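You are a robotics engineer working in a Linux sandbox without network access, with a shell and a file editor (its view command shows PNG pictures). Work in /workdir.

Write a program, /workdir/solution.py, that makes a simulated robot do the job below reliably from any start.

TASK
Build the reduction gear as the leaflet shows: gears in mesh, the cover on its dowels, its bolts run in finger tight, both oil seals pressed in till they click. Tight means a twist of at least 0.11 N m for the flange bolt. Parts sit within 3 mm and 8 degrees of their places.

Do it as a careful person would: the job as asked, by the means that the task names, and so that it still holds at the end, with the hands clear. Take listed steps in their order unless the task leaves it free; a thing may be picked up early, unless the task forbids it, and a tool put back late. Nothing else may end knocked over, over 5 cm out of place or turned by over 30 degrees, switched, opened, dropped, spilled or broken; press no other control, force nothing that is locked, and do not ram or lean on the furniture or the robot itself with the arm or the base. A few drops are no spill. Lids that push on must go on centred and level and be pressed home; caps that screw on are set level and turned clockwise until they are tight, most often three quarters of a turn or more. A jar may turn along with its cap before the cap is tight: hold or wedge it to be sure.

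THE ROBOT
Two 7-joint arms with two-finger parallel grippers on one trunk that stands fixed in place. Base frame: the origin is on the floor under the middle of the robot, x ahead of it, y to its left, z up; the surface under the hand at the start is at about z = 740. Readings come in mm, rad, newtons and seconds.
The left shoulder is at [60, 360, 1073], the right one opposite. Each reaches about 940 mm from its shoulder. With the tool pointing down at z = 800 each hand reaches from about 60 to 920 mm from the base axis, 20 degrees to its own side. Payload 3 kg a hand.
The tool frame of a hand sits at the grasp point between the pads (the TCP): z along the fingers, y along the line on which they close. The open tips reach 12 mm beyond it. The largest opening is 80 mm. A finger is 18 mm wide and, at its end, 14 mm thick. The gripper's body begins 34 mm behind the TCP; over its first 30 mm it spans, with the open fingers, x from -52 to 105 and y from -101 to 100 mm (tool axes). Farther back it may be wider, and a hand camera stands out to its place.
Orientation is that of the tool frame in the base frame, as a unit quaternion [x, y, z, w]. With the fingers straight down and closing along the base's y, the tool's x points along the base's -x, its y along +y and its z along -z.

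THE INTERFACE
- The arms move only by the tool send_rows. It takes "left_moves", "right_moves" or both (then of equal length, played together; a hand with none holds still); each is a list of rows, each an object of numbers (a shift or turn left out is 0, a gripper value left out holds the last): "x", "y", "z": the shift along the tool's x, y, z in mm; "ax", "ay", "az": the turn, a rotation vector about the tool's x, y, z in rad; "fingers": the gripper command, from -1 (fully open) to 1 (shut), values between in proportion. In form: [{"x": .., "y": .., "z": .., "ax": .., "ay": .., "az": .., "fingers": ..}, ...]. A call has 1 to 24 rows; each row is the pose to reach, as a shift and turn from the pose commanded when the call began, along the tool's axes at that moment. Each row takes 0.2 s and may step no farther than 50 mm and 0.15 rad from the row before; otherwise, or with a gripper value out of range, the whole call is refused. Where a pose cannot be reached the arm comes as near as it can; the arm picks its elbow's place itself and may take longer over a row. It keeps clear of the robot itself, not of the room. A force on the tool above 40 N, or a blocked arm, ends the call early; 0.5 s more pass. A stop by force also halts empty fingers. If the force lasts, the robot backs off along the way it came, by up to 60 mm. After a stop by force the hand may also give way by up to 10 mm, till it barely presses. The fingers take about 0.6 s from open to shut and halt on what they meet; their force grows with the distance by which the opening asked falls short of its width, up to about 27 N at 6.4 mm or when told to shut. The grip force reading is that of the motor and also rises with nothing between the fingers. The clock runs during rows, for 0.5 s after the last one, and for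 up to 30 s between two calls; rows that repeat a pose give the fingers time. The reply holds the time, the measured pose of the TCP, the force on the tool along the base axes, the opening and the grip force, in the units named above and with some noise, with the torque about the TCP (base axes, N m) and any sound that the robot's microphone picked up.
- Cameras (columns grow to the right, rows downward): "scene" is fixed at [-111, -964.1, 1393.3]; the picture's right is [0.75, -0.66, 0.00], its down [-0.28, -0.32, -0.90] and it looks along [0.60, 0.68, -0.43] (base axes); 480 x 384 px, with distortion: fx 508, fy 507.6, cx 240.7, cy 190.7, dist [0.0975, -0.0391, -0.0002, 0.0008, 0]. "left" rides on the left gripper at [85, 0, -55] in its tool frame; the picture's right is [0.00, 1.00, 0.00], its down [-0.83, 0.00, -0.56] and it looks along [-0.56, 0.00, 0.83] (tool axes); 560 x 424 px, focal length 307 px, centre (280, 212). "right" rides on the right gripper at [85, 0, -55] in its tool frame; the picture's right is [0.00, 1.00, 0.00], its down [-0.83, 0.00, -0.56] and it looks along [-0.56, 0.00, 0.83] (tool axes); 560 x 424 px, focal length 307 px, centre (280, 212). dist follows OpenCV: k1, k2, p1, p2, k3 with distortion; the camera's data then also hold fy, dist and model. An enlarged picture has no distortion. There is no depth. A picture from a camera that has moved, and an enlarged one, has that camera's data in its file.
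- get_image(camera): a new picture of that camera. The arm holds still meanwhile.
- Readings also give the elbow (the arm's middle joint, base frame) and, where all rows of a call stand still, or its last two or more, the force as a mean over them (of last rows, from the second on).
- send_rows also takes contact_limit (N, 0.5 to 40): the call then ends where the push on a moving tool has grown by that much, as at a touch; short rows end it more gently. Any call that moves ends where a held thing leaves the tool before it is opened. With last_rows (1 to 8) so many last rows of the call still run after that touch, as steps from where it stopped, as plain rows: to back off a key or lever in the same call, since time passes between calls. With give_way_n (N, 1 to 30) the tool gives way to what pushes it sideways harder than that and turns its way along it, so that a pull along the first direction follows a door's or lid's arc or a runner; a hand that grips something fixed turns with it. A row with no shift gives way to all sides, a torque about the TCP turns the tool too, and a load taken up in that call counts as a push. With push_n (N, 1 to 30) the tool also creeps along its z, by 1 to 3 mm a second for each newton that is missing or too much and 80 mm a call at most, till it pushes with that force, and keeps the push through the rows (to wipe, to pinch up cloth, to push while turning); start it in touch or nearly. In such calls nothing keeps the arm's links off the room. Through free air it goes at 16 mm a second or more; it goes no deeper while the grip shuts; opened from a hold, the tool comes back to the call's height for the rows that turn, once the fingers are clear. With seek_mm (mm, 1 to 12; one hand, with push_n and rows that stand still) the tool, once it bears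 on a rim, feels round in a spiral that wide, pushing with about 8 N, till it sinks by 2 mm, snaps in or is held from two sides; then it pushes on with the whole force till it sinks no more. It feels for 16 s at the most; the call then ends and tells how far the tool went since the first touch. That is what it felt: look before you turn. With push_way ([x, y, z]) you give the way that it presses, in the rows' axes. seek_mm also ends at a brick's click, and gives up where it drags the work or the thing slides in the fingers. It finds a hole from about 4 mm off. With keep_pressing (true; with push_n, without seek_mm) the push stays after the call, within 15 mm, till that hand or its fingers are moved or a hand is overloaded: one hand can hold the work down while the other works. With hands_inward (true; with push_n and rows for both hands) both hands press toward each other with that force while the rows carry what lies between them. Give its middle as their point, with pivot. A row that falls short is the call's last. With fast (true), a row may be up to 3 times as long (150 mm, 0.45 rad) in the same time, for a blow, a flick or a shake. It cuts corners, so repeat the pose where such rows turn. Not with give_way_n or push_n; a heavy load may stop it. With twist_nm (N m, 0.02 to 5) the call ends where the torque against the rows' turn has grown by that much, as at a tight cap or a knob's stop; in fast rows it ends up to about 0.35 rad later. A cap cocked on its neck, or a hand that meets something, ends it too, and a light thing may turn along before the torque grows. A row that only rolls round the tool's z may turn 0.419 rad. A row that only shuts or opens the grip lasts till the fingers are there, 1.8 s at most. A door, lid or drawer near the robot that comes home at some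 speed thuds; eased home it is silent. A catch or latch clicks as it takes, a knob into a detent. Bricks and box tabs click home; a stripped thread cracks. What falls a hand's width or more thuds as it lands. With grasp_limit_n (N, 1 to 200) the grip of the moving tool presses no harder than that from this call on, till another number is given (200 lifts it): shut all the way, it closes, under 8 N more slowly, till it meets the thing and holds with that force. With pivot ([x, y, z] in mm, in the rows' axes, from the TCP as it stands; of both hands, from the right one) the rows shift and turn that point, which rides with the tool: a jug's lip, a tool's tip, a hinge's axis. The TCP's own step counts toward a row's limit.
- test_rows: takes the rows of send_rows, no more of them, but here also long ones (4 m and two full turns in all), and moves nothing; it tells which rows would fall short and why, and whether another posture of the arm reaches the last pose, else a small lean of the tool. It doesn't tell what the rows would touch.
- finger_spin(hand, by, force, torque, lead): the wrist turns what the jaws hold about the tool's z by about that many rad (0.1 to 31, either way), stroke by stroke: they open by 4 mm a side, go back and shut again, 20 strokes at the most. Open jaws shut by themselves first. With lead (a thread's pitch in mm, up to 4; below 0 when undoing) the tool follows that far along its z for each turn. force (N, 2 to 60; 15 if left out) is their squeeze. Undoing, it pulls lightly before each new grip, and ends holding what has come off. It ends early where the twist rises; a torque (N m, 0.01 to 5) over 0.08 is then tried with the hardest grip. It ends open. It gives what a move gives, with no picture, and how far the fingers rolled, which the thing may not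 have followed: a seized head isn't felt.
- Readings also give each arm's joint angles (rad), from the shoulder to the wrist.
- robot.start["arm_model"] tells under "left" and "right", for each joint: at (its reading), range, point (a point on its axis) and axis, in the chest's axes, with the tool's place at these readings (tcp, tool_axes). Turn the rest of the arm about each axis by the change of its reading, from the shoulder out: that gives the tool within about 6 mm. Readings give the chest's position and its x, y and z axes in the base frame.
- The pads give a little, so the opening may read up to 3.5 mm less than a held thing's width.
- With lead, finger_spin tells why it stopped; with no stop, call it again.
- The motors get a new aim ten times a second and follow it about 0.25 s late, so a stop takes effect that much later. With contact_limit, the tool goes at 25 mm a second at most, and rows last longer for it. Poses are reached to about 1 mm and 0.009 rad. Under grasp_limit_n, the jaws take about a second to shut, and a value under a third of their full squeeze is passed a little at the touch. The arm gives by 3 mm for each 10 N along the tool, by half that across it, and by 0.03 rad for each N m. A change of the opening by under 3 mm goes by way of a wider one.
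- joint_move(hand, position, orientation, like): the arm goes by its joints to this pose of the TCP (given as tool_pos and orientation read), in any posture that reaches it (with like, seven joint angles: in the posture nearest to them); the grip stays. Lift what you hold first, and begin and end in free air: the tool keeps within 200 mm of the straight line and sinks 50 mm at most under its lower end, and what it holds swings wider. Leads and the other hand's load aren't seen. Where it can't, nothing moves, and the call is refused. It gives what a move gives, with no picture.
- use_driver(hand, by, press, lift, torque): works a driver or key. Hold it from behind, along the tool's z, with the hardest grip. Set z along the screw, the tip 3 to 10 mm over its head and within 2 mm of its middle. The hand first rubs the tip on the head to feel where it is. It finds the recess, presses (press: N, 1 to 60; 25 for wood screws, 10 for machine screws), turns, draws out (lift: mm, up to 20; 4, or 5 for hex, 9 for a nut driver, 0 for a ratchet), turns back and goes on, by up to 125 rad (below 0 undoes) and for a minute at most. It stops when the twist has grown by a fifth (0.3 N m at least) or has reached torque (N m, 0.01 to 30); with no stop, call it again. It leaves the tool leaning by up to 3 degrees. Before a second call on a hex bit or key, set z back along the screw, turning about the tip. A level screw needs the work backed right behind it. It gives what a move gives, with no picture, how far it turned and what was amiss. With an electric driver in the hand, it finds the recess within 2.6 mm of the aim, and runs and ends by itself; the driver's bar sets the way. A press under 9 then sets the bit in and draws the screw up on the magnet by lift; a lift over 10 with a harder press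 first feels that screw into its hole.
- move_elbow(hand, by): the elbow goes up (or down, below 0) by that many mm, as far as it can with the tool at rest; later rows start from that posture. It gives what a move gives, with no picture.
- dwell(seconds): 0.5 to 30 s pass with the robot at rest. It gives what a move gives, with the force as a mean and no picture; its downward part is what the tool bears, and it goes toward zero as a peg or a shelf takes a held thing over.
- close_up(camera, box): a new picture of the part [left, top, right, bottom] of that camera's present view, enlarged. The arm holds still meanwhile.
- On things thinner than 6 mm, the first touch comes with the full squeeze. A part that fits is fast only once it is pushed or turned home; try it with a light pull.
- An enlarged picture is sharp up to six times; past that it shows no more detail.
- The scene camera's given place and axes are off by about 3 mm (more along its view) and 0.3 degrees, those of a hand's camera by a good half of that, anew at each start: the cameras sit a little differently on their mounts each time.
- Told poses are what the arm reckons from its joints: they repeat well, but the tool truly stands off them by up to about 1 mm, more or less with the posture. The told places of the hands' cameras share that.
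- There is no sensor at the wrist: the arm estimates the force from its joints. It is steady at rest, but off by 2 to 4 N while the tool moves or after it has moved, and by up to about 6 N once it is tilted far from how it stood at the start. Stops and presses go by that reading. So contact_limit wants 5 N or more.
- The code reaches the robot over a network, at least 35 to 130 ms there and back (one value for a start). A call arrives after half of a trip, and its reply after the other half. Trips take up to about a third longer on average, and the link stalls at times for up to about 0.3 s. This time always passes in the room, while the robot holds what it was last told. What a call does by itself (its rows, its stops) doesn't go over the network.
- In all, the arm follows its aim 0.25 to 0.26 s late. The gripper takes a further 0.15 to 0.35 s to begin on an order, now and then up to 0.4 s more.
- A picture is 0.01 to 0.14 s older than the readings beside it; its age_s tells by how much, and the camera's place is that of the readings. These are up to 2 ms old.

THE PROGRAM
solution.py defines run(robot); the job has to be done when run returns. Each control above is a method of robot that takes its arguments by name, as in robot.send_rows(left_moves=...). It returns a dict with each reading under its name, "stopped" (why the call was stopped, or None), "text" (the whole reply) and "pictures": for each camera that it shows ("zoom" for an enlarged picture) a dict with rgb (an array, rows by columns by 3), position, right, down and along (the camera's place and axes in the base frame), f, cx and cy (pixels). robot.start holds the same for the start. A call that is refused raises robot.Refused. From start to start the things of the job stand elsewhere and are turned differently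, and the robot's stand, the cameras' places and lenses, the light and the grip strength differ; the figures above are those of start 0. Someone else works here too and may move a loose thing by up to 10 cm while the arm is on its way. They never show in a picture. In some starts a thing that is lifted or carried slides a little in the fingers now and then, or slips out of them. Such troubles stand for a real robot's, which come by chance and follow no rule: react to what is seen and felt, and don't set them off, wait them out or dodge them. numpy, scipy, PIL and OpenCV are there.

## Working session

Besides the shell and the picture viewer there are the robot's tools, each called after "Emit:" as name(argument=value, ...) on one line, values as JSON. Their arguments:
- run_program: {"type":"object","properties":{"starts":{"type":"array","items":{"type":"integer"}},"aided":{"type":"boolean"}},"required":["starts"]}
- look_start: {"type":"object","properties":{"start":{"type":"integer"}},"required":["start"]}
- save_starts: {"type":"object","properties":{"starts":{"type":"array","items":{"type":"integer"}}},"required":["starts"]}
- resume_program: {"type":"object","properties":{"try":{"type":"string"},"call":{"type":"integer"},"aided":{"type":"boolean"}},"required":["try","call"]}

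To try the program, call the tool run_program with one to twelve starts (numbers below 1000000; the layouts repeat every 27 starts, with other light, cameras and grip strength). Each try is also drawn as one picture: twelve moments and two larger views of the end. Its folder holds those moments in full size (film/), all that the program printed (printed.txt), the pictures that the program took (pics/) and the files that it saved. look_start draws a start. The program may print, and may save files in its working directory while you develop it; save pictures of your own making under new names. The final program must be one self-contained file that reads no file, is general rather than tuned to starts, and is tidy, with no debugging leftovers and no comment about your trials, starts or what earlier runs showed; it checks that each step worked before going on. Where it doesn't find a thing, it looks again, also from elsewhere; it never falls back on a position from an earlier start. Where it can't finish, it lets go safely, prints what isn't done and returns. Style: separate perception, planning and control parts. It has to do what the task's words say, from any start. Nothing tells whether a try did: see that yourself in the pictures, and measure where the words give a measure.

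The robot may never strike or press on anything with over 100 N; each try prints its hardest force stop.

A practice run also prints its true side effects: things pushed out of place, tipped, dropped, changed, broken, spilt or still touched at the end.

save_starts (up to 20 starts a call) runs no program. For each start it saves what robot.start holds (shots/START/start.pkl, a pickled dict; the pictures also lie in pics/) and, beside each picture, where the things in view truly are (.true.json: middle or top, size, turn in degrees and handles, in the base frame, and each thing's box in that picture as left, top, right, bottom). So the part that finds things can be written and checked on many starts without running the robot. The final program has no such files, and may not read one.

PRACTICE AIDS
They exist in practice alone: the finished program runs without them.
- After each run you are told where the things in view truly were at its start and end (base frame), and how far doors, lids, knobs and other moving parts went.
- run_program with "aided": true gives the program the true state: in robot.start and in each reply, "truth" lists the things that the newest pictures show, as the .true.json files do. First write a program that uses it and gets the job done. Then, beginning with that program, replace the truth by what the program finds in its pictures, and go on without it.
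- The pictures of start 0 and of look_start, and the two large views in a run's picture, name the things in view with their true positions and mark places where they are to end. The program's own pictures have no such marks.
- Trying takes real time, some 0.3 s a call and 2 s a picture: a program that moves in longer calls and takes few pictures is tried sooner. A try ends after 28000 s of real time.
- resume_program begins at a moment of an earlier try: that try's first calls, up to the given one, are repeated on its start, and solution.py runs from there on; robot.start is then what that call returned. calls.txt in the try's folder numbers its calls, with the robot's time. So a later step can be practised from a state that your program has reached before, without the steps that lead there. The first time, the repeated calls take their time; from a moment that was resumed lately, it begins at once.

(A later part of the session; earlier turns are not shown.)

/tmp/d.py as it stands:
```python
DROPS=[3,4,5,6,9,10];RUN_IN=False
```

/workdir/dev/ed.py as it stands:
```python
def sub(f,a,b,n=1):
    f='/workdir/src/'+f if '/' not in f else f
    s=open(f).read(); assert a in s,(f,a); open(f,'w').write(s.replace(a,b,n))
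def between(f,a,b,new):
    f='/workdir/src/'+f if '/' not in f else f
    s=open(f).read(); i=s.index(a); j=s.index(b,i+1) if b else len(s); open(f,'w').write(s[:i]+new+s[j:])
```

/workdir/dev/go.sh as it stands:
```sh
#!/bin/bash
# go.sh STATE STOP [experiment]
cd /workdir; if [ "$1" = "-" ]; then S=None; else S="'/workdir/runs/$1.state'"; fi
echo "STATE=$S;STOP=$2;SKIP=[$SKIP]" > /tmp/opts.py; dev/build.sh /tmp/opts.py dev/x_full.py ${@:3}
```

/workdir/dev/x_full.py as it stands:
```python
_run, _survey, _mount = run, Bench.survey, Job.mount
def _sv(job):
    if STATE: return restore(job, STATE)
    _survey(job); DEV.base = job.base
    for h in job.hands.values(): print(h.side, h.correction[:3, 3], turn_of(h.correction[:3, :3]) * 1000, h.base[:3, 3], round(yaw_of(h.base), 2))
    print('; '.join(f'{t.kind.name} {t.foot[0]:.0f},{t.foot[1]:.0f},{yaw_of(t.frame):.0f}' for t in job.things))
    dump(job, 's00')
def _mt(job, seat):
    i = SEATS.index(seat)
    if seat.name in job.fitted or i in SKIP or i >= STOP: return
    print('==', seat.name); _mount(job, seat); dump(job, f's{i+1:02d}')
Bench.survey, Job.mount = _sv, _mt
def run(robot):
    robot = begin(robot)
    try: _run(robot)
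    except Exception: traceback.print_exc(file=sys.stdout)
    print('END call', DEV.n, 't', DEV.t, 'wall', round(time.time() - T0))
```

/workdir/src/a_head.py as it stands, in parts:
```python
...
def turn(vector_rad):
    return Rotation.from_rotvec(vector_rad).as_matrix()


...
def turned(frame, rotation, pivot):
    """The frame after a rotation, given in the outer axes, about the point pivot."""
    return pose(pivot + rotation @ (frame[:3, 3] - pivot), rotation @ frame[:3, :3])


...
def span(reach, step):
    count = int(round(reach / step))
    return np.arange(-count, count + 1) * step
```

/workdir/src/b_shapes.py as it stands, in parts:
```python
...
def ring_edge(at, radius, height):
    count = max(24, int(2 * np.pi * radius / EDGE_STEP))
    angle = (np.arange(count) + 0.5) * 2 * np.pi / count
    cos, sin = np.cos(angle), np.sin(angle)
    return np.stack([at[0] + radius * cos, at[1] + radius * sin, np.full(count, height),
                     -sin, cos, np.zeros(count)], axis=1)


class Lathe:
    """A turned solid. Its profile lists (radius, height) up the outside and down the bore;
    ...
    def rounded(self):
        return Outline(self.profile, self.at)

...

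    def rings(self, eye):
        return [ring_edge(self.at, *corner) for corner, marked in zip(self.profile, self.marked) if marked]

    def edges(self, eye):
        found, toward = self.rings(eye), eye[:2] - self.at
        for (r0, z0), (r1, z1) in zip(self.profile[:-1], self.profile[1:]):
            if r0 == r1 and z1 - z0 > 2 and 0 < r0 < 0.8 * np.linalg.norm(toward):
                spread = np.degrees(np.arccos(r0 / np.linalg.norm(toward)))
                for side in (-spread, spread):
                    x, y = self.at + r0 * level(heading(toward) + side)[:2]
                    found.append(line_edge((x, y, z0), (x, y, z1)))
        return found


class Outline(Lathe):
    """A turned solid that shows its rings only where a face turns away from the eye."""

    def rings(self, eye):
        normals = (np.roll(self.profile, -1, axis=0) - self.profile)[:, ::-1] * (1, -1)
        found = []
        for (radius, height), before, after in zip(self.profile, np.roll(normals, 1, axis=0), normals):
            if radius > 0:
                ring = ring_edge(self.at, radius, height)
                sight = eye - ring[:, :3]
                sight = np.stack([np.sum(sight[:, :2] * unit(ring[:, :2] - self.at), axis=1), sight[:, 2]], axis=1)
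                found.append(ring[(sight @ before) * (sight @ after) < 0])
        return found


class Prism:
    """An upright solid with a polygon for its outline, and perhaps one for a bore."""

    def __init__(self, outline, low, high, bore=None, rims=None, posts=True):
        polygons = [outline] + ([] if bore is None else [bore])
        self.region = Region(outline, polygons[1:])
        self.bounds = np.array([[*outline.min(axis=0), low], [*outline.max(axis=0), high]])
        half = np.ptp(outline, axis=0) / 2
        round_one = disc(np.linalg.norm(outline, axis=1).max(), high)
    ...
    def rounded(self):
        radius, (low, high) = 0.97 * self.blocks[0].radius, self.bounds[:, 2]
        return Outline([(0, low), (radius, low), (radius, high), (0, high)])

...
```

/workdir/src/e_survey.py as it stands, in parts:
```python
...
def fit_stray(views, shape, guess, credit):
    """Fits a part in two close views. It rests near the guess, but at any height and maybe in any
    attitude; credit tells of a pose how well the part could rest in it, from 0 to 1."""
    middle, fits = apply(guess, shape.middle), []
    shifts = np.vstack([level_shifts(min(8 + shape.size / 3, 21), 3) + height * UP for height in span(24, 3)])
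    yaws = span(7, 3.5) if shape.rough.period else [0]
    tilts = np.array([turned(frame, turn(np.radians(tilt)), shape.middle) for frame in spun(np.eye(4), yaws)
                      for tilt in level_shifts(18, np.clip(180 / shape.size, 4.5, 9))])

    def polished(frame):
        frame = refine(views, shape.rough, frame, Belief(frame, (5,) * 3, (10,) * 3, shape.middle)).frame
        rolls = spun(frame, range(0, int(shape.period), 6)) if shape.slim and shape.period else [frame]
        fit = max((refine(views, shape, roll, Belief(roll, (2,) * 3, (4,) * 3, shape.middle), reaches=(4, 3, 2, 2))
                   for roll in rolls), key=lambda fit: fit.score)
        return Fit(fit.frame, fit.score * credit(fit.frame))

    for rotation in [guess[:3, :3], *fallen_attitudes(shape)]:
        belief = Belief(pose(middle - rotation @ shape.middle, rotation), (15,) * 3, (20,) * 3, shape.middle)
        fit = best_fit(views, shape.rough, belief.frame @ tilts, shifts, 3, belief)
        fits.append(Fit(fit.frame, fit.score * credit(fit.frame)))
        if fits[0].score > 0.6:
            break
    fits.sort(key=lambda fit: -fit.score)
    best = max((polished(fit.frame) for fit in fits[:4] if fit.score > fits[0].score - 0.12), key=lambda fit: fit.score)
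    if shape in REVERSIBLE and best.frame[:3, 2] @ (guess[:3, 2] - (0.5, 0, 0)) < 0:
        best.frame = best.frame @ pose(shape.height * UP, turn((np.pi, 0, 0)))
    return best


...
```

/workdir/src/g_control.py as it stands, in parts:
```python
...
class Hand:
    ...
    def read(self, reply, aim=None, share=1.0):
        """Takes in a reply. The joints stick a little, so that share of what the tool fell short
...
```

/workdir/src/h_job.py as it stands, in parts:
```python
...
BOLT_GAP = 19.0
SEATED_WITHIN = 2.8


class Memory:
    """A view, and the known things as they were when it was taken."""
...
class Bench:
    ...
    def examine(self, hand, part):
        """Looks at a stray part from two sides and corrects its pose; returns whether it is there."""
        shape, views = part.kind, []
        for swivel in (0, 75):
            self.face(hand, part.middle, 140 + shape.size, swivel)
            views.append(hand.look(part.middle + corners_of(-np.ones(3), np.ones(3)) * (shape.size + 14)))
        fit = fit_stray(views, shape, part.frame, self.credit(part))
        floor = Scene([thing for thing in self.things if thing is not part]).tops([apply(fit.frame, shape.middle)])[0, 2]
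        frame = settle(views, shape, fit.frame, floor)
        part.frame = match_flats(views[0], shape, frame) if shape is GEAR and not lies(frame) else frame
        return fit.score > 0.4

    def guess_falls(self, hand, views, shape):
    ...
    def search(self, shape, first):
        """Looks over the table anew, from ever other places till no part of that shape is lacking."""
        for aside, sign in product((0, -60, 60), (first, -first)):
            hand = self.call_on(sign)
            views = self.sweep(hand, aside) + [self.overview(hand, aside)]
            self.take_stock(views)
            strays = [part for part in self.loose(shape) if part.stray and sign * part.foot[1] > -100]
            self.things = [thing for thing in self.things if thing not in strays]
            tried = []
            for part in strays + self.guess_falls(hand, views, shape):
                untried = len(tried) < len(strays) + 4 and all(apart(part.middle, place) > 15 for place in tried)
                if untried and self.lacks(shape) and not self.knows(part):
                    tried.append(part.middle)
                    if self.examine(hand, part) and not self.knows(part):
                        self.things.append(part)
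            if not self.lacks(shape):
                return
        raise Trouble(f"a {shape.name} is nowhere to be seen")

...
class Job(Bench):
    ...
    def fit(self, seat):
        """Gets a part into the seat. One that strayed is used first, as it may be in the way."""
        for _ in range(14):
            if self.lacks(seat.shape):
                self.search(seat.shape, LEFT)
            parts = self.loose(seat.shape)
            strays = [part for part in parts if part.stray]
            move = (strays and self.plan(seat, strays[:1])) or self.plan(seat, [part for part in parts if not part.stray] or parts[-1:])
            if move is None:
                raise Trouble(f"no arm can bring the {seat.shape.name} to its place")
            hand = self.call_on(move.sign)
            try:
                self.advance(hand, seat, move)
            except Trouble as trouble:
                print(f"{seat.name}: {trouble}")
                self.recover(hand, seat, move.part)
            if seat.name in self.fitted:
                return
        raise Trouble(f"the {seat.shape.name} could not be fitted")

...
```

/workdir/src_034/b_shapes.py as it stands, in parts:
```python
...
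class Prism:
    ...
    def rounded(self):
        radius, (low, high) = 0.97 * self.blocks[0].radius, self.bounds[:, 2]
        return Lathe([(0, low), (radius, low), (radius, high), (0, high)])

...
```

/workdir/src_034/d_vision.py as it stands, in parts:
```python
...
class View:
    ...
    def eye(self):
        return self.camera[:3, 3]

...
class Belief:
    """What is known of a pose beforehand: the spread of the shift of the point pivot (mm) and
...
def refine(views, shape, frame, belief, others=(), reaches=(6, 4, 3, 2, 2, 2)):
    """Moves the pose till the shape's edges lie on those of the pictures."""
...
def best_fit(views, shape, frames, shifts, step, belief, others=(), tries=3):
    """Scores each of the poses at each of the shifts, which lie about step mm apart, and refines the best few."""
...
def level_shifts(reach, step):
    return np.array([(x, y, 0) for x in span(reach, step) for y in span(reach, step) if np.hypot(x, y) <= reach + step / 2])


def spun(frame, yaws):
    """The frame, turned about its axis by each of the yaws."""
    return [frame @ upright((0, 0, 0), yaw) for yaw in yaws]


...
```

```bash
cd /workdir; cat > /tmp/e.py <<'EOF'
exec(open('/workdir/dev/ed.py').read())
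between('b_shapes.py','class Outline(Lathe):','class Prism:','')
sub('b_shapes.py','return Outline(self.profile, self.at)','return Lathe(self.profile, self.at)')
sub('b_shapes.py','return Outline([(0, low)','return Lathe([(0, low)')
sub('b_shapes.py','''    def rings(self, eye):
        return [ring_edge(self.at, *corner) for corner, marked in zip(self.profile, self.marked) if marked]

    def edges(self, eye):
        found, toward = self.rings(eye), eye[:2] - self.at
''','''    def edges(self, eye):
        found = [ring_edge(self.at, *corner) for corner, marked in zip(self.profile, self.marked) if marked]
        toward = eye[:2] - self.at
''')
sub('e_survey.py','''        frame = refine(views, shape.rough, frame, Belief(frame, (5,) * 3, (10,) * 3, shape.middle)).frame
''','''        near = Belief(frame, (5,) * 3, (10,) * 3, shape.middle)
        frame = best_fit(views, shape.rough, frame @ nods, np.array(list(product(span(4, 1), repeat=3))), 1, near).frame
''')
sub('e_survey.py','''    tilts = np.array([turned(frame, turn(np.radians(tilt)), shape.middle) for frame in spun(np.eye(4), yaws)
                      for tilt in level_shifts(18, np.clip(180 / shape.size, 4.5, 9))])
''','''    step = np.clip(180 / shape.size, 4.5, 9)
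    tilts, nods = (np.array([turned(frame, turn(np.radians(tilt)), shape.middle) for frame in spun(np.eye(4), spins) for tilt in grid])
                   for spins, grid in ((yaws, level_shifts(18, step)), ([0], level_shifts(step * 2 / 3, step / 3))))
''')
EOF
python /tmp/e.py; sed -i '/Outline/d' dev/t_stray.py dev/t_stray2.py
(python dev/t_stray2.py d x 3 > /tmp/o1.txt &  python dev/t_stray2.py so x 3 > /tmp/o2.txt; wait); cat /tmp/o1.txt /tmp/o2.txt
```

```text
Still running in the background as job /tmp/bash_jobs.1000/6ccdc34f12ff (pid 8216).
```

```bash
cat /tmp/o1.txt /tmp/o2.txt
```

```text
44 v0194 dowel 0.65S d2 a14 | 0.65S d2 a14 | 0.66S d2 a14 6s
44 v0218 dowel 0.59S d0 a0 | 0.59S d0 a0 | 0.59S d0 a0 5s
54 v0232 dowel 0.74S d4 a0 | 0.74S d4 a0 | 0.74S d4 a0 5s
54 v0256 dowel 0.55S d2 a7 | 0.55S d2 a7 | 0.55S d2 a7 4s
54 v0312 dowel 0.56S d0 a0 | 0.55S d0 a0 | 0.54S d0 a0 4s
54 v0426 dowel 0.49S d2 a0 | 0.51S d2 a0 | 0.52S d2 a0 5s
56 v0254 dowel 0.62S d1 a4 | 0.62S d1 a4 | 0.61S d1 a4 4s
55 v0210 dowel 0.60S d1 a0 | 0.59S d1 a0 | 0.60S d1 a0 4s
45 v0169 dowel 0.77S d1 a0 | 0.77S d1 a0 | 0.77S d1 a0 3s
56 v0229 dowel 0.67S d5 a0 | 0.75S d5 a0 | 0.75S d5 a0 4s
54 v0172 dowel 0.69S d1 a0 | 0.69S d1 a0 | 0.69S d1 a0 1s
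44 v0329 short 0.48S d0 a0 | 0.48S d0 a0 | 0.48S d0 a0 18s
44 v0344 short 0.57S d1 a0 | 0.57S d1 a0 | 0.57S d1 a0 15s
55 v0508 short 0.50S d2 a6 | 0.49S d2 a6 | 0.49S d2 a6 14s
45 v0305 short 0.49S d0 a3 | 0.49S d0 a3 | 0.50S d0 a3 14s
56 v0514 short 0.46S d0 a0 | 0.46S d0 a0 | 0.46S d0 a0 14s
46 v0246 short 0.53  d0 a0 | 0.53  d0 a0 | 0.53  d0 a0 12s
54 v0511 short 0.56S d1 a0 | 0.56S d1 a0 | 0.56S d1 a0 12s
55 v0493 short 0.45S d1 a8 | 0.45S d1 a8 | 0.45S d1 a8 12s
44 v0539 outpu 0.51S d1 a0 | 0.51S d1 a0 | 0.51S d1 a0 38s
46 v0349 outpu 0.66  d0 a0 | 0.66  d0 a0 | 0.66  d0 a0 35s
55 v1155 outpu 0.47S d1 a4 | 0.46S d1 a4 | 0.46S d0 a4 33s
```

```bash
cd /workdir; sleep 100; cat /tmp/o2.txt | tail -2; python - <<'EOF'
import pickle,collections
E=pickle.load(open('/workdir/dev/strays.pkl','rb'));print(len(E),collections.Counter((e['shape'],e['score']>=0.3) for e in E))
EOF
cd dev; (timeout 450 python t_lying.py 1 27 > /tmp/l1.txt 2>&1 & timeout 450 python t_lying.py 2 27 > /tmp/l2.txt 2>&1; wait); cut -c1-260 /tmp/l1.txt /tmp/l2.txt
```

```text
55 v1155 outpu 0.47S d1 a4 | 0.46S d1 a4 | 0.46S d0 a4 33s
56 v0756 outpu 0.62  d0 a0 | 0.62  d0 a0 | 0.63  d0 a0 32s
178 Counter({('short pinion shaft', False): 54, ('output shaft', True): 29, ('sleeve', True): 25, ('short pinion shaft', True): 23, ('dowel', True): 19, ('dowel', False): 11, ('output shaft', False): 10, ('bearing', True): 6, ('bearing', False): 1})
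9 left dowel [687. -53.] -17 R54 pick az-17 lean4 b35 place az-137 lean4 b46 [detour dowel ->[665.  10.]](2s) | L33 pick az43 lean50 b56 place az96 lean-40 b46
10 near dowel [ 678. -102.] -138 R29 pick az42 lean4 b30 place az22 lean4 b27 [detour dowel ->[668. -85.]] | L41 pick az22 lean50 b46 place az128 lean-40 b17
8 middle shaft [784. 157.] -132 L63 pick az-42 lean5 b33 place az-42 lean5 b18 [detour short pinion shaft ->[672. 199.]](2s) | L33 pick az48 lean53 b52 place az84 lean-51 b62
12 output shaft [861. 153.] 46 FAIL(1s)
8 sleeve [ 651. -309.] 15 R40 pick az-165 lean4 b33 place az-85 lean4 b22 [detour sleeve ->[ 611. -322.]] | R31 pick az-85 lean50 b58 place az-80 lean-40 b63
3 input shaft [865. 231.] 82 L111 pick az85 lean16 b32 place az125 lean16 b52 [detour long pinion shaft ->[678.   8.]](2s) | R36 pick az-58 lean52 b77 place az-116 lean-47 b28
8 right bolt [ 680. -159.] 75 R37 pick az-105 lean-1 b33 place az-105 lean-1 b29 [detour bolt ->[ 646. -214.]](2s) | R24 pick az-105 lean45 b80 place az-76 lean-40 b68
17 near bolt [ 731. -235.] 12 R46 pick az-168 lean9 b54 place az-128 lean9 b41 [detour bolt ->[ 634. -252.]] | R29 pick az-128 lean45 b91 place az-96 lean-40 b42
15 far bolt [ 692. -239.] 51 R35 pick az-129 lean9 b45 place az-69 lean9 b20 [detour bolt ->[ 623. -347.]](2s) | R41 pick az-69 lean45 b46 place az-156 lean-40 b7
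3 left dowel [ 611. -123.] 78 R34 pick az-102 lean4 b31 place az18 lean4 b22 [detour dowel ->[623. -86.]](2s) | L37 pick az18 lean50 b45 place az108 lean-40 b36
4 near dowel [635. -57.] -120 R27 pick az-30 lean5 b29 place az-70 lean5 b38 [detour dowel ->[668. -40.]] | L38 pick az20 lean50 b43 place az128 lean-40 b17
11 middle shaft [647.  89.] 162 R37 pick az-18 lean53 b47 place az-84 lean-51 b62
19 output shaft [873. 217.] 76 SHOVE 15 [-9. 31.](33s) | SHOVE 11 [-4. 15.](34s) | FAIL(21s)
4 sleeve [ 937. -326.] -57 SHOVE 42 [-1. 16.](5s) | FAIL(10s)
4 input shaft [729. 269.] 146 L29 pick az-34 lean13 b17 place az46 lean13 b21 [detour long pinion shaft ->[730. 346.]] | L27 pick az46 lean52 b46 place az80 lean-47 b66
2 right bolt [ 799. -258.] -111 R51 pick az-21 lean5 b46 place az-121 lean5 b62 [detour bolt ->[ 820. -243.]] | R19 pick az-31 lean45 b32 place az-76 lean-40 b68
7 near bolt [ 847. -244.] 46 R68 pick az-135 lean-1 b48 place az-75 lean-1 b11 [detour bolt ->[ 665. -304.]] | R24 pick az-74 lean45 b53 place az-96 lean-40 b42
19 far bolt [ 716. -166.] 152 R40 pick az-28 lean45 b35 place az-156 lean-40 b7
19 left dowel [ 726. -144.] -60 R50 pick az-60 lean25 b41 place az-180 lean25 b71 [detour dowel ->[669. -90.]] | L37 pick az0 lean50 b34 place az116 lean-40 b29
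15 near dowel [ 704. -244.] -47 R41 pick az-47 lean4 b31 place az-147 lean4 b40 [detour dowel ->[667. -82.]](3s) | L41 pick az33 lean50 b55 place az128 lean-40 b17
4 middle shaft [753. 189.] 176 L121 pick az174 lean10 b56 place az174 lean10 b43 [detour short pinion shaft ->[681. 133.]] | R40 pick az-4 lean53 b40 place az-84 lean-51 b62
2 output shaft [798. 174.] 118 L63 pick az118 lean11 b62 place az118 lean11 b48 [detour output shaft ->[676.   6.]](2s) | R34 pick az-62 lean51 b81 place az-80 lean-42 b64
19 sleeve [ 793. -318.] -103 SHOVE 26 [-5. 15.](15s) | FAIL(17s)
5 input shaft [795. 147.] -3 L71 pick az-3 lean29 b12 place az137 lean29 b69 [detour long pinion shaft ->[642.  60.]] | R38 pick az-43 lean52 b66 place az-116 lean-47 b28
9 right bolt [ 691. -223.] 167 R26 pick az-13 lean20 b10 place az-33 lean20 b17 [detour bolt ->[ 684. -244.]] | R19 pick az-33 lean45 b39 place az-76 lean-40 b68
13 near bolt [ 740. -226.] -52 R27 pick az-52 lean9 b34 place az28 lean9 b12 [detour bolt ->[ 579. -196.]](2s) | R33 pick az-152 lean45 b96 place az-96 lean-40 b42
12 far bolt [ 805. -152.] -17 SHOVE 15 [-15.   5.](17s) | SHOVE 16 [-11.  12.](14s) | FAIL(12s)
16 left dowel [ 615. -148.] 82 L47 pick az-8 lean5 b42 place az152 lean5 b52 [detour dowel ->[662. -33.]](8s) | L39 pick az62 lean50 b78 place az120 lean-40 b26
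5 near dowel [ 672. -131.] 22 R42 pick az-158 lean4 b40 place az-38 lean4 b31 [detour dowel ->[666. -99.]] | R32 pick az-38 lean50 b47 place az-84 lean-40 b51
5 middle shaft [760. 139.] 168 L56 pick az-12 lean18 b12 place az-12 lean18 b5 [detour short pinion shaft ->[680.  85.]](2s) | R36 pick az-12 lean54 b44 place az-84 lean-51 b62
3 output shaft [723. 231.] -16 L43 pick az164 lean7 b47 place az104 lean7 b39 [detour output shaft ->[689. 267.]](2s) | L35 pick az104 lean51 b92 place az88 lean-42 b55
5 sleeve [ 777. -225.] 37 R18 pick az-53 lean20 b36 place az27 lean20 b17 [detour sleeve ->[ 793. -232.]] | R32 pick az-63 lean50 b57 place az-80 lean-40 b63
17 input shaft [826. 138.] 154 L68 pick az-26 lean34 b7 place az34 lean34 b28 [detour long pinion shaft ->[781. 204.]] | L28 pick az34 lean52 b43 place az80 lean-47 b66
5 right bolt [ 678. -202.] -127 R51 pick az-37 lean5 b34 place az-117 lean5 b47 [detour bolt ->[ 731. -196.]] | R19 pick az-27 lean45 b35 place az-76 lean-40 b68
15 near bolt [ 768. -164.] 105 R31 pick az-75 lean-1 b46 place az-75 lean-1 b48 [detour bolt ->[ 799. -259.]] | R24 pick az-75 lean45 b65 place az-96 lean-40 b42
9 far bolt [ 834. -181.] -11 R26 pick az-11 lean9 b46 place az29 lean9 b11 [detour bolt ->[ 580. -242.]](6s) | R51 pick az-151 lean45 b92 place az-156 lean-40 b7
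8 left dowel [690. -61.] -93 R27 pick az-3 lean5 b33 place az-83 lean5 b40 [detour dowel ->[669. -43.]] | L37 pick az7 lean50 b37 place az136 lean-40 b16
17 near dowel [678. -26.] 64 L23 pick az-26 lean20 b12 place az14 lean20 b23 [detour dowel ->[658. -14.]] | R36 pick az-76 lean50 b86 place az-84 lean-40 b51
3 middle shaft [873. 161.] -71 FAIL(33s)
15 output shaft [866. 238.] 48 L80 pick az48 lean35 b30 place az128 lean35 b78 [detour output shaft ->[637.  55.]](2s) | R34 pick az-52 lean51 b74 place az-80 lean-42 b64
18 sleeve [ 918. -190.] 113 FAIL(11s)
4 input shaft [743. 177.] 140 L68 pick az-40 lean12 b28 place az80 lean12 b37 [detour long pinion shaft ->[662. 178.]] | L30 pick az80 lean51 b76 place az80 lean-47 b66
18 right bolt [ 732. -222.] 64 R36 pick az-116 lean9 b49 place az-96 lean9 b46 [detour bolt ->[ 741. -260.]] | R23 pick az-96 lean45 b81 place az-76 lean-40 b68
14 near bolt [ 752. -197.] 43 R36 pick az-137 lean-1 b42 place az-57 lean-1 b36 [detour bolt ->[ 719. -209.]](4s) | R23 pick az-57 lean45 b49 place az-96 lean-40 b42
2 far bolt [ 719. -266.] 135 R40 pick az-45 lean45 b39 place az-156 lean-40 b7
14 left dowel [587. -59.] 124 R31 pick az-56 lean4 b28 place az24 lean4 b25 [detour dowel ->[623. -39.]](2s) | L35 pick az24 lean50 b47 place az112 lean-40 b32
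4 near dowel [683. -72.] 46 R44 pick az-134 lean4 b43 place az-54 lean4 b33 [detour dowel ->[ 663. -101.]] | R33 pick az-54 lean50 b56 place az-84 lean-40 b51
3 middle shaft [752. 235.] -162 L59 pick az18 lean28 b14 place az78 lean28 b52 [detour short pinion shaft ->[751. 250.]] | L35 pick az78 lean53 b72 place az84 lean-51 b62
0 output shaft [704. 202.] -127 L29 pick az53 lean51 b52 place az88 lean-42 b55
12 sleeve [ 723. -152.] -46 R74 pick az-46 lean25 b20 place az-126 lean25 b77 [detour sleeve ->[659.   6.]] | L36 pick az54 lean50 b64 place az92 lean-40 b50
18 input shaft [752. 278.] 168 L64 pick az-12 lean13 b24 place az48 lean13 b24 [detour long pinion shaft ->[729. 392.]] | L27 pick az48 lean52 b46 place az80 lean-47 b66
8 right bolt [ 704. -180.] 49 R51 pick az-41 lean20 b20 place az-1 lean20 b-4 [detour bolt ->[ 654. -260.]] | R22 pick az-91 lean45 b67 place az-76 lean-40 b68
11 near bolt [ 755. -167.] 110 R30 pick az-70 lean-1 b44 place az-70 lean-1 b40 [detour bolt ->[ 757. -258.]] | R23 pick az-70 lean45 b57 place az-96 lean-40 b42
18 far bolt [ 703. -222.] 95 R43 pick az-85 lean45 b66 place az-156 lean-40 b7
```

```bash
cd /workdir; cat > /tmp/e.py <<'EOF'
exec(open('/workdir/dev/ed.py').read())
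sub('h_job.py','SEATED_WITHIN = 2.8\n','SEATED_WITHIN = 2.8\nSEARCH_OFFSETS = (0, -60, 60)\nMOVES_A_PART = 14\n')
sub('h_job.py','product((0, -60, 60), (first, -first))','product(SEARCH_OFFSETS, (first, -first))')
sub('h_job.py','for _ in range(14):','for _ in range(MOVES_A_PART):')
sub('h_job.py','return fit.score > 0.4\n','return fit.score > 0.38 + 0.03 * len(part.misses)\n')
EOF
python /tmp/e.py; cat dev/t_names.py; python dev/t_names.py; (cd dev; timeout 300 python t_plan.py 3 11 2>&1 | tail -45 | cut -c1-200)
```

```text
import sys,glob,dis,builtins,types,re,ast
src=''.join(open(f).read() for f in sorted(glob.glob('/workdir/src/[a-y]_*.py')))
code=compile(src,'all','exec');G={};exec(code,G)
used=set();attrs=set()
def walk(c):
    for i in dis.get_instructions(c):
        if i.opname in('LOAD_GLOBAL','LOAD_NAME'):
            used.add(i.argval)
            if i.opname=='LOAD_GLOBAL' and i.argval not in G and not hasattr(builtins,i.argval): print('undefined',i.argval,c.co_name)
        if i.opname in('LOAD_ATTR','LOAD_METHOD'): attrs.add(i.argval)
    for k in c.co_consts:
        if isinstance(k,types.CodeType): walk(k)
walk(code)
print('unused',[k for k in G if k not in used and not k.startswith('__')])
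for n in ast.walk(ast.parse(src)):
    if isinstance(n,ast.ClassDef):
        for f in n.body:
            if isinstance(f,ast.FunctionDef) and f.name not in attrs and not f.name.startswith('__'): print('unused method',n.name,f.name)
    if isinstance(n,ast.FunctionDef):
        st={x.id for x in ast.walk(n) if isinstance(x,ast.Name) and isinstance(x.ctx,ast.Store)}|{a.arg for a in n.args.args}
        ld={x.id for x in ast.walk(n) if isinstance(x,ast.Name) and isinstance(x.ctx,ast.Load)}
        if st-ld-{'_','self'}: print('unused local',n.name,st-ld-{'_','self'})
print('longest line',max(map(len,src.split('\n'))), 'lines >120:',sum(len(l)>120 for l in src.split('\n')))
unused ['run']
unused local edges {'eye'}
unused local matches {'score'}
unused local azimuths {'frame'}
longest line 143 lines >120: 35
3 0:L22 1:R26 2:L24 3:R28 4:R22 5:L24 6:L23 7:L37 8:L25 9:R23 10:L22 11:L23 12:L23 13:L22 14:R35 15:R38 16:R38 17:R50 18:none 19:none 4
11 0:L22 1:R25 2:L24 3:L26 4:R22 5:L24 6:L23 7:L37 8:L36 9:R22 10:L22 11:L23 12:L23 13:L26 14:R35 15:R38 16:R38 17:R50 18:none 19:none 5
```

```bash
cd /workdir; grep -n "none" dev/t_plan.py; echo "DROPS=[2,7,8,14,15,16,17,18,19];RUN_IN=False;SEARCH_OFFSETS=(0,-60);MOVES_A_PART=9" > /tmp/d.py; SKIP=9,11,12,13 dev/go.sh - 20 /tmp/d.py dev/x_inject.py; rm -rf src_035; cp -r src src_035
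```

```text
32:        if not job.loose(seat.shape): out.append(f'{i}:none');job.note_fitted(seat,0);continue
2454 solution.py
```

Emit:
run_program(starts=[57,58,59,60,61,62])

```text
start 57: the program ran to its end; ended at 1683 s after 725 calls; force stops 0; side effects: none; picture: runs/035_start57/film.png
truly, at the start (base frame, mm): shaft bearing middle [630.0, 64.0, 745.0], turned -88.0 degrees; shaft bearing middle [672.0, 134.0, 745.0], turned -118.0 degrees; shaft bearing middle [658.0, 253.0, 745.0], turned -88.0 degrees; shaft bearing middle [636.0, 200.0, 745.0], turned -79.0 degrees; shaft bearing middle [592.0, 275.0, 745.0], turned -82.0 degrees; shaft bearing middle [704.0, 324.0, 745.0], turned -117.0 degrees; long pinion shaft middle [813.0, 286.0, 788.0], turned -92.0 degrees; short pinion shaft middle [809.0, 162.0, 771.0], turned -92.0 degrees; output shaft middle [811.0, 224.0, 788.0], turned -92.0 degrees; large gear middle [629.0, 426.0, 747.0], turned -92.0 degrees; large gear middle [838.0, 421.0, 747.0], turned -69.0 degrees; spacer sleeve middle [855.0, -424.0, 747.0], turned -91.0 degrees; gear cover middle [865.0, -270.0, 776.0], turned -93.0 degrees; dowel pin middle [620.0, -170.0, 758.0], turned -93.0 degrees; dowel pin middle [618.0, -214.0, 758.0], turned -93.0 degrees; flange bolt middle [739.0, -335.0, 779.0], turned -90.0 degrees
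truly, at the end (base frame, mm): shaft bearing middle [672.0, 134.0, 745.0], turned -118.0 degrees; shaft bearing middle [592.0, 275.0, 745.0], turned -82.0 degrees; long pinion shaft middle [790.0, 38.0, 803.0], turned -122.0 degrees; output shaft middle [790.0, -39.0, 803.0], turned -115.0 degrees; gear cover middle [787.0, -5.0, 800.0], turned -90.0 degrees; dowel pin middle [790.0, 71.0, 764.0], turned -37.0 degrees; dowel pin middle [746.0, -20.0, 764.0], turned -95.0 degrees; flange bolt middle [739.0, -335.0, 779.0], turned -90.0 degrees; flange bolt middle [757.0, -278.0, 747.0], turned -163.0 degrees; oil seal middle [790.0, -38.0, 826.0], turned 62.0 degrees; oil seal middle [790.0, 38.0, 826.0], turned -68.0 degrees; bolt holder middle [739.0, -383.0, 757.0], turned -90.0 degrees; dowel holder middle [619.0, -192.0, 746.0], turned -93.0 degrees; shaft holder middle [811.0, 225.0, 747.0], turned -92.0 degrees

start 58: the program ran to its end; ended at 2004 s after 927 calls; force stops 0; side effects: none; picture: runs/035_start58/film.png
truly, at the start (base frame, mm): shaft bearing middle [632.0, 142.0, 745.0], turned -120.0 degrees; shaft bearing middle [615.0, 84.0, 745.0], turned -101.0 degrees; shaft bearing middle [640.0, 212.0, 745.0], turned -111.0 degrees; shaft bearing middle [707.0, 175.0, 745.0], turned -115.0 degrees; shaft bearing middle [618.0, 301.0, 745.0], turned -75.0 degrees; shaft bearing middle [699.0, 235.0, 745.0], turned -71.0 degrees; long pinion shaft middle [796.0, 303.0, 788.0], turned -73.0 degrees; short pinion shaft middle [832.0, 185.0, 771.0], turned -73.0 degrees; output shaft middle [814.0, 244.0, 788.0], turned -73.0 degrees; large gear middle [669.0, 371.0, 747.0], turned -73.0 degrees; large gear middle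 [875.0, 444.0, 747.0], turned -82.0 degrees; spacer sleeve middle [873.0, -370.0, 747.0], turned -101.0 degrees; gear cover middle [844.0, -243.0, 776.0], turned -104.0 degrees; dowel pin middle [579.0, -129.0, 758.0], turned -76.0 degrees; dowel pin middle [589.0, -172.0, 758.0], turned -76.0 degrees; flange bolt middle [703.0, -266.0, 779.0], turned -96.0 degrees
truly, at the end (base frame, mm): shaft bearing middle [699.0, 235.0, 745.0], turned -71.0 degrees; long pinion shaft middle [790.0, 38.0, 803.0], turned -93.0 degrees; output shaft middle [790.0, -39.0, 803.0], turned -91.0 degrees; large gear middle [790.0, 0.0, 794.0], turned 65.0 degrees; spacer sleeve middle [873.0, -370.0, 747.0], turned -101.0 degrees; gear cover middle [787.0, -6.0, 800.0], turned -90.0 degrees; dowel pin middle [790.0, 71.0, 764.0], turned -24.0 degrees; dowel pin middle [746.0, -20.0, 764.0], turned -79.0 degrees; flange bolt middle [828.0, 30.0, 798.0], turned -9.0 degrees; flange bolt middle [752.0, 30.0, 798.0], turned -48.0 degrees; flange bolt middle [790.0, -82.0, 798.0], turned -112.0 degrees; oil seal middle [790.0, -39.0, 826.0], turned 150.0 degrees; oil seal middle [790.0, 38.0, 826.0], turned -13.0 degrees; bolt holder middle [698.0, -314.0, 757.0], turned -96.0 degrees; shaft holder middle [814.0, 244.0, 747.0], turned -73.0 degrees; dowel holder middle [584.0, -151.0, 746.0], turned -77.0 degrees

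start 59: the program ran to its end; ended at 1698 s after 704 calls; force stops 0; side effects: none; picture: runs/035_start59/film.png
truly, at the start (base frame, mm): shaft bearing middle [666.0, 92.0, 745.0], turned -97.0 degrees; shaft bearing middle [697.0, 162.0, 745.0], turned -88.0 degrees; shaft bearing middle [582.0, 94.0, 745.0], turned -86.0 degrees; shaft bearing middle [644.0, 172.0, 745.0], turned -71.0 degrees; shaft bearing middle [586.0, 312.0, 745.0], turned -104.0 degrees; shaft bearing middle [685.0, 234.0, 745.0], turned -54.0 degrees; long pinion shaft middle [817.0, 317.0, 788.0], turned -98.0 degrees; short pinion shaft middle [799.0, 195.0, 771.0], turned -98.0 degrees; output shaft middle [808.0, 256.0, 788.0], turned -98.0 degrees; large gear middle [613.0, 405.0, 747.0], turned -101.0 degrees; large gear middle [904.0, 415.0, 747.0], turned -79.0 degrees; spacer sleeve middle [825.0, -401.0, 747.0], turned -109.0 degrees; gear cover middle [865.0, -247.0, 776.0], turned -98.0 degrees; dowel pin middle [626.0, -134.0, 758.0], turned -117.0 degrees; dowel pin middle [606.0, -173.0, 758.0], turned -117.0 degrees; flange bolt middle [676.0, -296.0, 779.0], turned -74.0 degrees
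truly, at the end (base frame, mm): shaft bearing middle [666.0, 92.0, 745.0], turned -97.0 degrees; shaft bearing middle [790.0, 0.0, 764.0], turned -86.0 degrees; shaft bearing middle [644.0, 172.0, 745.0], turned -71.0 degrees; shaft bearing middle [586.0, 312.0, 745.0], turned -104.0 degrees; shaft bearing middle [790.0, 38.0, 764.0], turned 123.0 degrees; long pinion shaft middle [816.0, 317.0, 788.0], turned -98.0 degrees; short pinion shaft middle [790.0, 0.0, 786.0], turned -118.0 degrees; output shaft middle [790.0, -38.0, 803.0], turned -120.0 degrees; large gear middle [789.0, -39.0, 779.0], turned -119.0 degrees; large gear middle [964.0, 399.0, 748.0], turned -72.0 degrees; spacer sleeve middle [825.0, -401.0, 747.0], turned -109.0 degrees; gear cover middle [786.0, -5.0, 800.0], turned -90.0 degrees; dowel pin middle [790.0, 72.0, 764.0], turned -68.0 degrees; dowel pin middle [746.0, -20.0, 764.0], turned -124.0 degrees; flange bolt middle [789.0, -225.0, 746.0], turned 16.0 degrees; flange bolt middle [790.0, -82.0, 798.0], turned -58.0 degrees

start 60: the program ran to its end; ended at 1601 s after 708 calls; force stops 0; side effects: none; picture: runs/035_start60/film.png
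truly, at the start (base frame, mm): shaft bearing middle [609.0, 153.0, 745.0], turned -97.0 degrees; shaft bearing middle [630.0, 95.0, 745.0], turned -109.0 degrees; shaft bearing middle [707.0, 153.0, 745.0], turned -85.0 degrees; shaft bearing middle [691.0, 225.0, 745.0], turned -115.0 degrees; shaft bearing middle [569.0, 217.0, 745.0], turned -92.0 degrees; shaft bearing middle [725.0, 299.0, 745.0], turned -90.0 degrees; long pinion shaft middle [807.0, 315.0, 788.0], turned -72.0 degrees; short pinion shaft middle [845.0, 197.0, 771.0], turned -72.0 degrees; output shaft middle [826.0, 256.0, 788.0], turned -72.0 degrees; large gear middle [625.0, 389.0, 747.0], turned -127.0 degrees; large gear middle [832.0, 442.0, 747.0], turned -112.0 degrees; spacer sleeve middle [874.0, -410.0, 747.0], turned -104.0 degrees; gear cover middle [842.0, -264.0, 776.0], turned -82.0 degrees; dowel pin middle [681.0, -181.0, 758.0], turned -62.0 degrees; dowel pin middle [701.0, -220.0, 758.0], turned -62.0 degrees; flange bolt middle [735.0, -315.0, 779.0], turned -100.0 degrees
truly, at the end (base frame, mm): shaft bearing middle [707.0, 153.0, 745.0], turned -85.0 degrees; shaft bearing middle [569.0, 217.0, 745.0], turned -92.0 degrees; shaft bearing middle [725.0, 299.0, 745.0], turned -90.0 degrees; long pinion shaft middle [790.0, 38.0, 803.0], turned -102.0 degrees; output shaft middle [790.0, -38.0, 803.0], turned -92.0 degrees; spacer sleeve middle [874.0, -410.0, 747.0], turned -104.0 degrees; gear cover middle [787.0, -5.0, 800.0], turned -90.0 degrees; dowel pin middle [790.0, 72.0, 764.0], turned -16.0 degrees; dowel pin middle [746.0, -20.0, 764.0], turned -59.0 degrees; flange bolt middle [752.0, 30.0, 798.0], turned -11.0 degrees; flange bolt middle [790.0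, -82.0, 798.0], turned -56.0 degrees; flange bolt middle [828.0, 30.0, 798.0], turned 90.0 degrees; oil seal middle [790.0, -38.0, 826.0], turned 0.0 degrees; oil seal middle [790.0, 38.0, 826.0], turned -46.0 degrees; bolt holder middle [727.0, -362.0, 757.0], turned -100.0 degrees; dowel holder middle [691.0, -201.0, 746.0], turned -62.0 degrees

start 61: the program ran to its end; ended at 1870 s after 827 calls; force stops 0; side effects: none; picture: runs/035_start61/film.png
truly, at the start (base frame, mm): shaft bearing middle [582.0, 28.0, 745.0], turned -121.0 degrees; shaft bearing middle [666.0, 120.0, 745.0], turned -123.0 degrees; shaft bearing middle [671.0, 186.0, 745.0], turned -119.0 degrees; shaft bearing middle [604.0, 120.0, 745.0], turned -128.0 degrees; shaft bearing middle [673.0, 342.0, 745.0], turned -100.0 degrees; shaft bearing middle [603.0, 293.0, 745.0], turned -59.0 degrees; long pinion shaft middle [883.0, 289.0, 788.0], turned -118.0 degrees; short pinion shaft middle [824.0, 180.0, 771.0], turned -118.0 degrees; output shaft middle [853.0, 235.0, 788.0], turned -118.0 degrees; large gear middle [688.0, 437.0, 747.0], turned -82.0 degrees; large gear middle [845.0, 421.0, 747.0], turned -111.0 degrees; spacer sleeve middle [691.0, -304.0, 747.0], turned -83.0 degrees; gear cover middle [888.0, -251.0, 776.0], turned -95.0 degrees; dowel pin middle [694.0, -157.0, 758.0], turned -100.0 degrees; dowel pin middle [686.0, -200.0, 758.0], turned -100.0 degrees; flange bolt middle [782.0, -241.0, 779.0], turned -101.0 degrees
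truly, at the end (base frame, mm): shaft bearing middle [673.0, 342.0, 745.0], turned -100.0 degrees; shaft bearing middle [603.0, 293.0, 745.0], turned -59.0 degrees; long pinion shaft middle [790.0, 38.0, 803.0], turned -143.0 degrees; output shaft middle [790.0, -38.0, 803.0], turned -138.0 degrees; spacer sleeve middle [691.0, -304.0, 747.0], turned -83.0 degrees; gear cover middle [787.0, -5.0, 800.0], turned -90.0 degrees; dowel pin middle [746.0, -20.0, 764.0], turned -101.0 degrees; flange bolt middle [752.0, 30.0, 798.0], turned -174.0 degrees; flange bolt middle [895.0, -118.0, 747.0], turned -165.0 degrees; flange bolt middle [790.0, -82.0, 798.0], turned 123.0 degrees; oil seal middle [790.0, 39.0, 826.0], turned -131.0 degrees; oil seal middle [790.0, -38.0, 826.0], turned 7.0 degrees; bolt holder middle [772.0, -289.0, 757.0], turned -101.0 degrees; dowel holder middle [689.0, -180.0, 746.0], turned -100.0 degrees; shaft holder middle [854.0, 235.0, 747.0], turned -119.0 degrees

start 62: the program ran to its end; ended at 1758 s after 816 calls; force stops 0; side effects: none; picture: runs/035_start62/film.png
truly, at the start (base frame, mm): shaft bearing middle [637.0, 181.0, 745.0], turned -93.0 degrees; shaft bearing middle [624.0, 115.0, 745.0], turned -72.0 degrees; shaft bearing middle [579.0, 235.0, 745.0], turned -105.0 degrees; shaft bearing middle [731.0, 243.0, 745.0], turned -97.0 degrees; shaft bearing middle [670.0, 336.0, 745.0], turned -126.0 degrees; shaft bearing middle [754.0, 175.0, 745.0], turned -53.0 degrees; long pinion shaft middle [856.0, 292.0, 788.0], turned -100.0 degrees; short pinion shaft middle [835.0, 170.0, 771.0], turned -100.0 degrees; output shaft middle [845.0, 231.0, 788.0], turned -100.0 degrees; large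 gear middle [694.0, 431.0, 747.0], turned -97.0 degrees; large gear middle [876.0, 415.0, 747.0], turned -111.0 degrees; spacer sleeve middle [744.0, -411.0, 747.0], turned -84.0 degrees; gear cover middle [881.0, -250.0, 776.0], turned -71.0 degrees; dowel pin middle [574.0, -99.0, 758.0], turned -71.0 degrees; dowel pin middle [588.0, -141.0, 758.0], turned -71.0 degrees; flange bolt middle [730.0, -216.0, 779.0], turned -86.0 degrees
truly, at the end (base frame, mm): shaft bearing middle [637.0, 181.0, 745.0], turned -93.0 degrees; shaft bearing middle [579.0, 235.0, 745.0], turned -105.0 degrees; shaft bearing middle [790.0, 38.0, 764.0], turned -50.0 degrees; shaft bearing middle [790.0, 0.0, 764.0], turned -65.0 degrees; long pinion shaft middle [790.0, 38.0, 803.0], turned -112.0 degrees; short pinion shaft middle [790.0, 0.0, 786.0], turned -116.0 degrees; output shaft middle [790.0, -39.0, 803.0], turned -122.0 degrees; large gear middle [790.0, -38.0, 779.0], turned -122.0 degrees; large gear middle [790.0, 0.0, 794.0], turned -177.0 degrees; gear cover middle [958.0, -120.0, 775.0], turned -111.0 degrees; dowel pin middle [790.0, 71.0, 764.0], turned -100.0 degrees; dowel pin middle [746.0, -20.0, 764.0], turned -79.0 degrees; flange bolt middle [730.0, -216.0, 779.0], turned -86.0 degrees; flange bolt middle [734.0, -264.0, 779.0], turned -86.0 degrees; flange bolt middle [737.0, -312.0, 779.0], turned -86.0 degrees; oil seal middle [789.0, 38.0, 807.0], turned -116.0 degrees
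```

```bash
cd /workdir; for s in 57 58 59 60 61 62; do echo "#### $s"; grep -E "DROPPED|FAILED|slipped|^END|Traceback|Error" runs/035_start$s/log.txt | grep -v "dropped on" | sed -E 's/\.[0-9]+//g; s/ +/ /g' | cut -c1-120 | awk '/DROPPED/{n++;next}{print}END{print n" drops"}'; done
```

```text
#### 57
FAILED right bolt a bolt is nowhere to be seen
FAILED near bolt a bolt is nowhere to be seen
FAILED far bolt a bolt is nowhere to be seen
END call 725 t 1683 wall 2829
6 drops
#### 58
END call 927 t 2003 wall 3191
9 drops
#### 59
FAILED upper gear no arm can bring the gear to its place
FAILED far bolt the bolt could not be fitted
END call 704 t 1698 wall 2785
7 drops
#### 60
END call 708 t 1600 wall 2954
7 drops
#### 61
FAILED far bolt no arm can bring the bolt to its place
END call 827 t 1870 wall 3081
9 drops
#### 62
FAILED cover a cover is nowhere to be seen
FAILED output seal a seal is nowhere to be seen
FAILED input seal a seal is nowhere to be seen
END call 816 t 1758 wall 3682
6 drops
```

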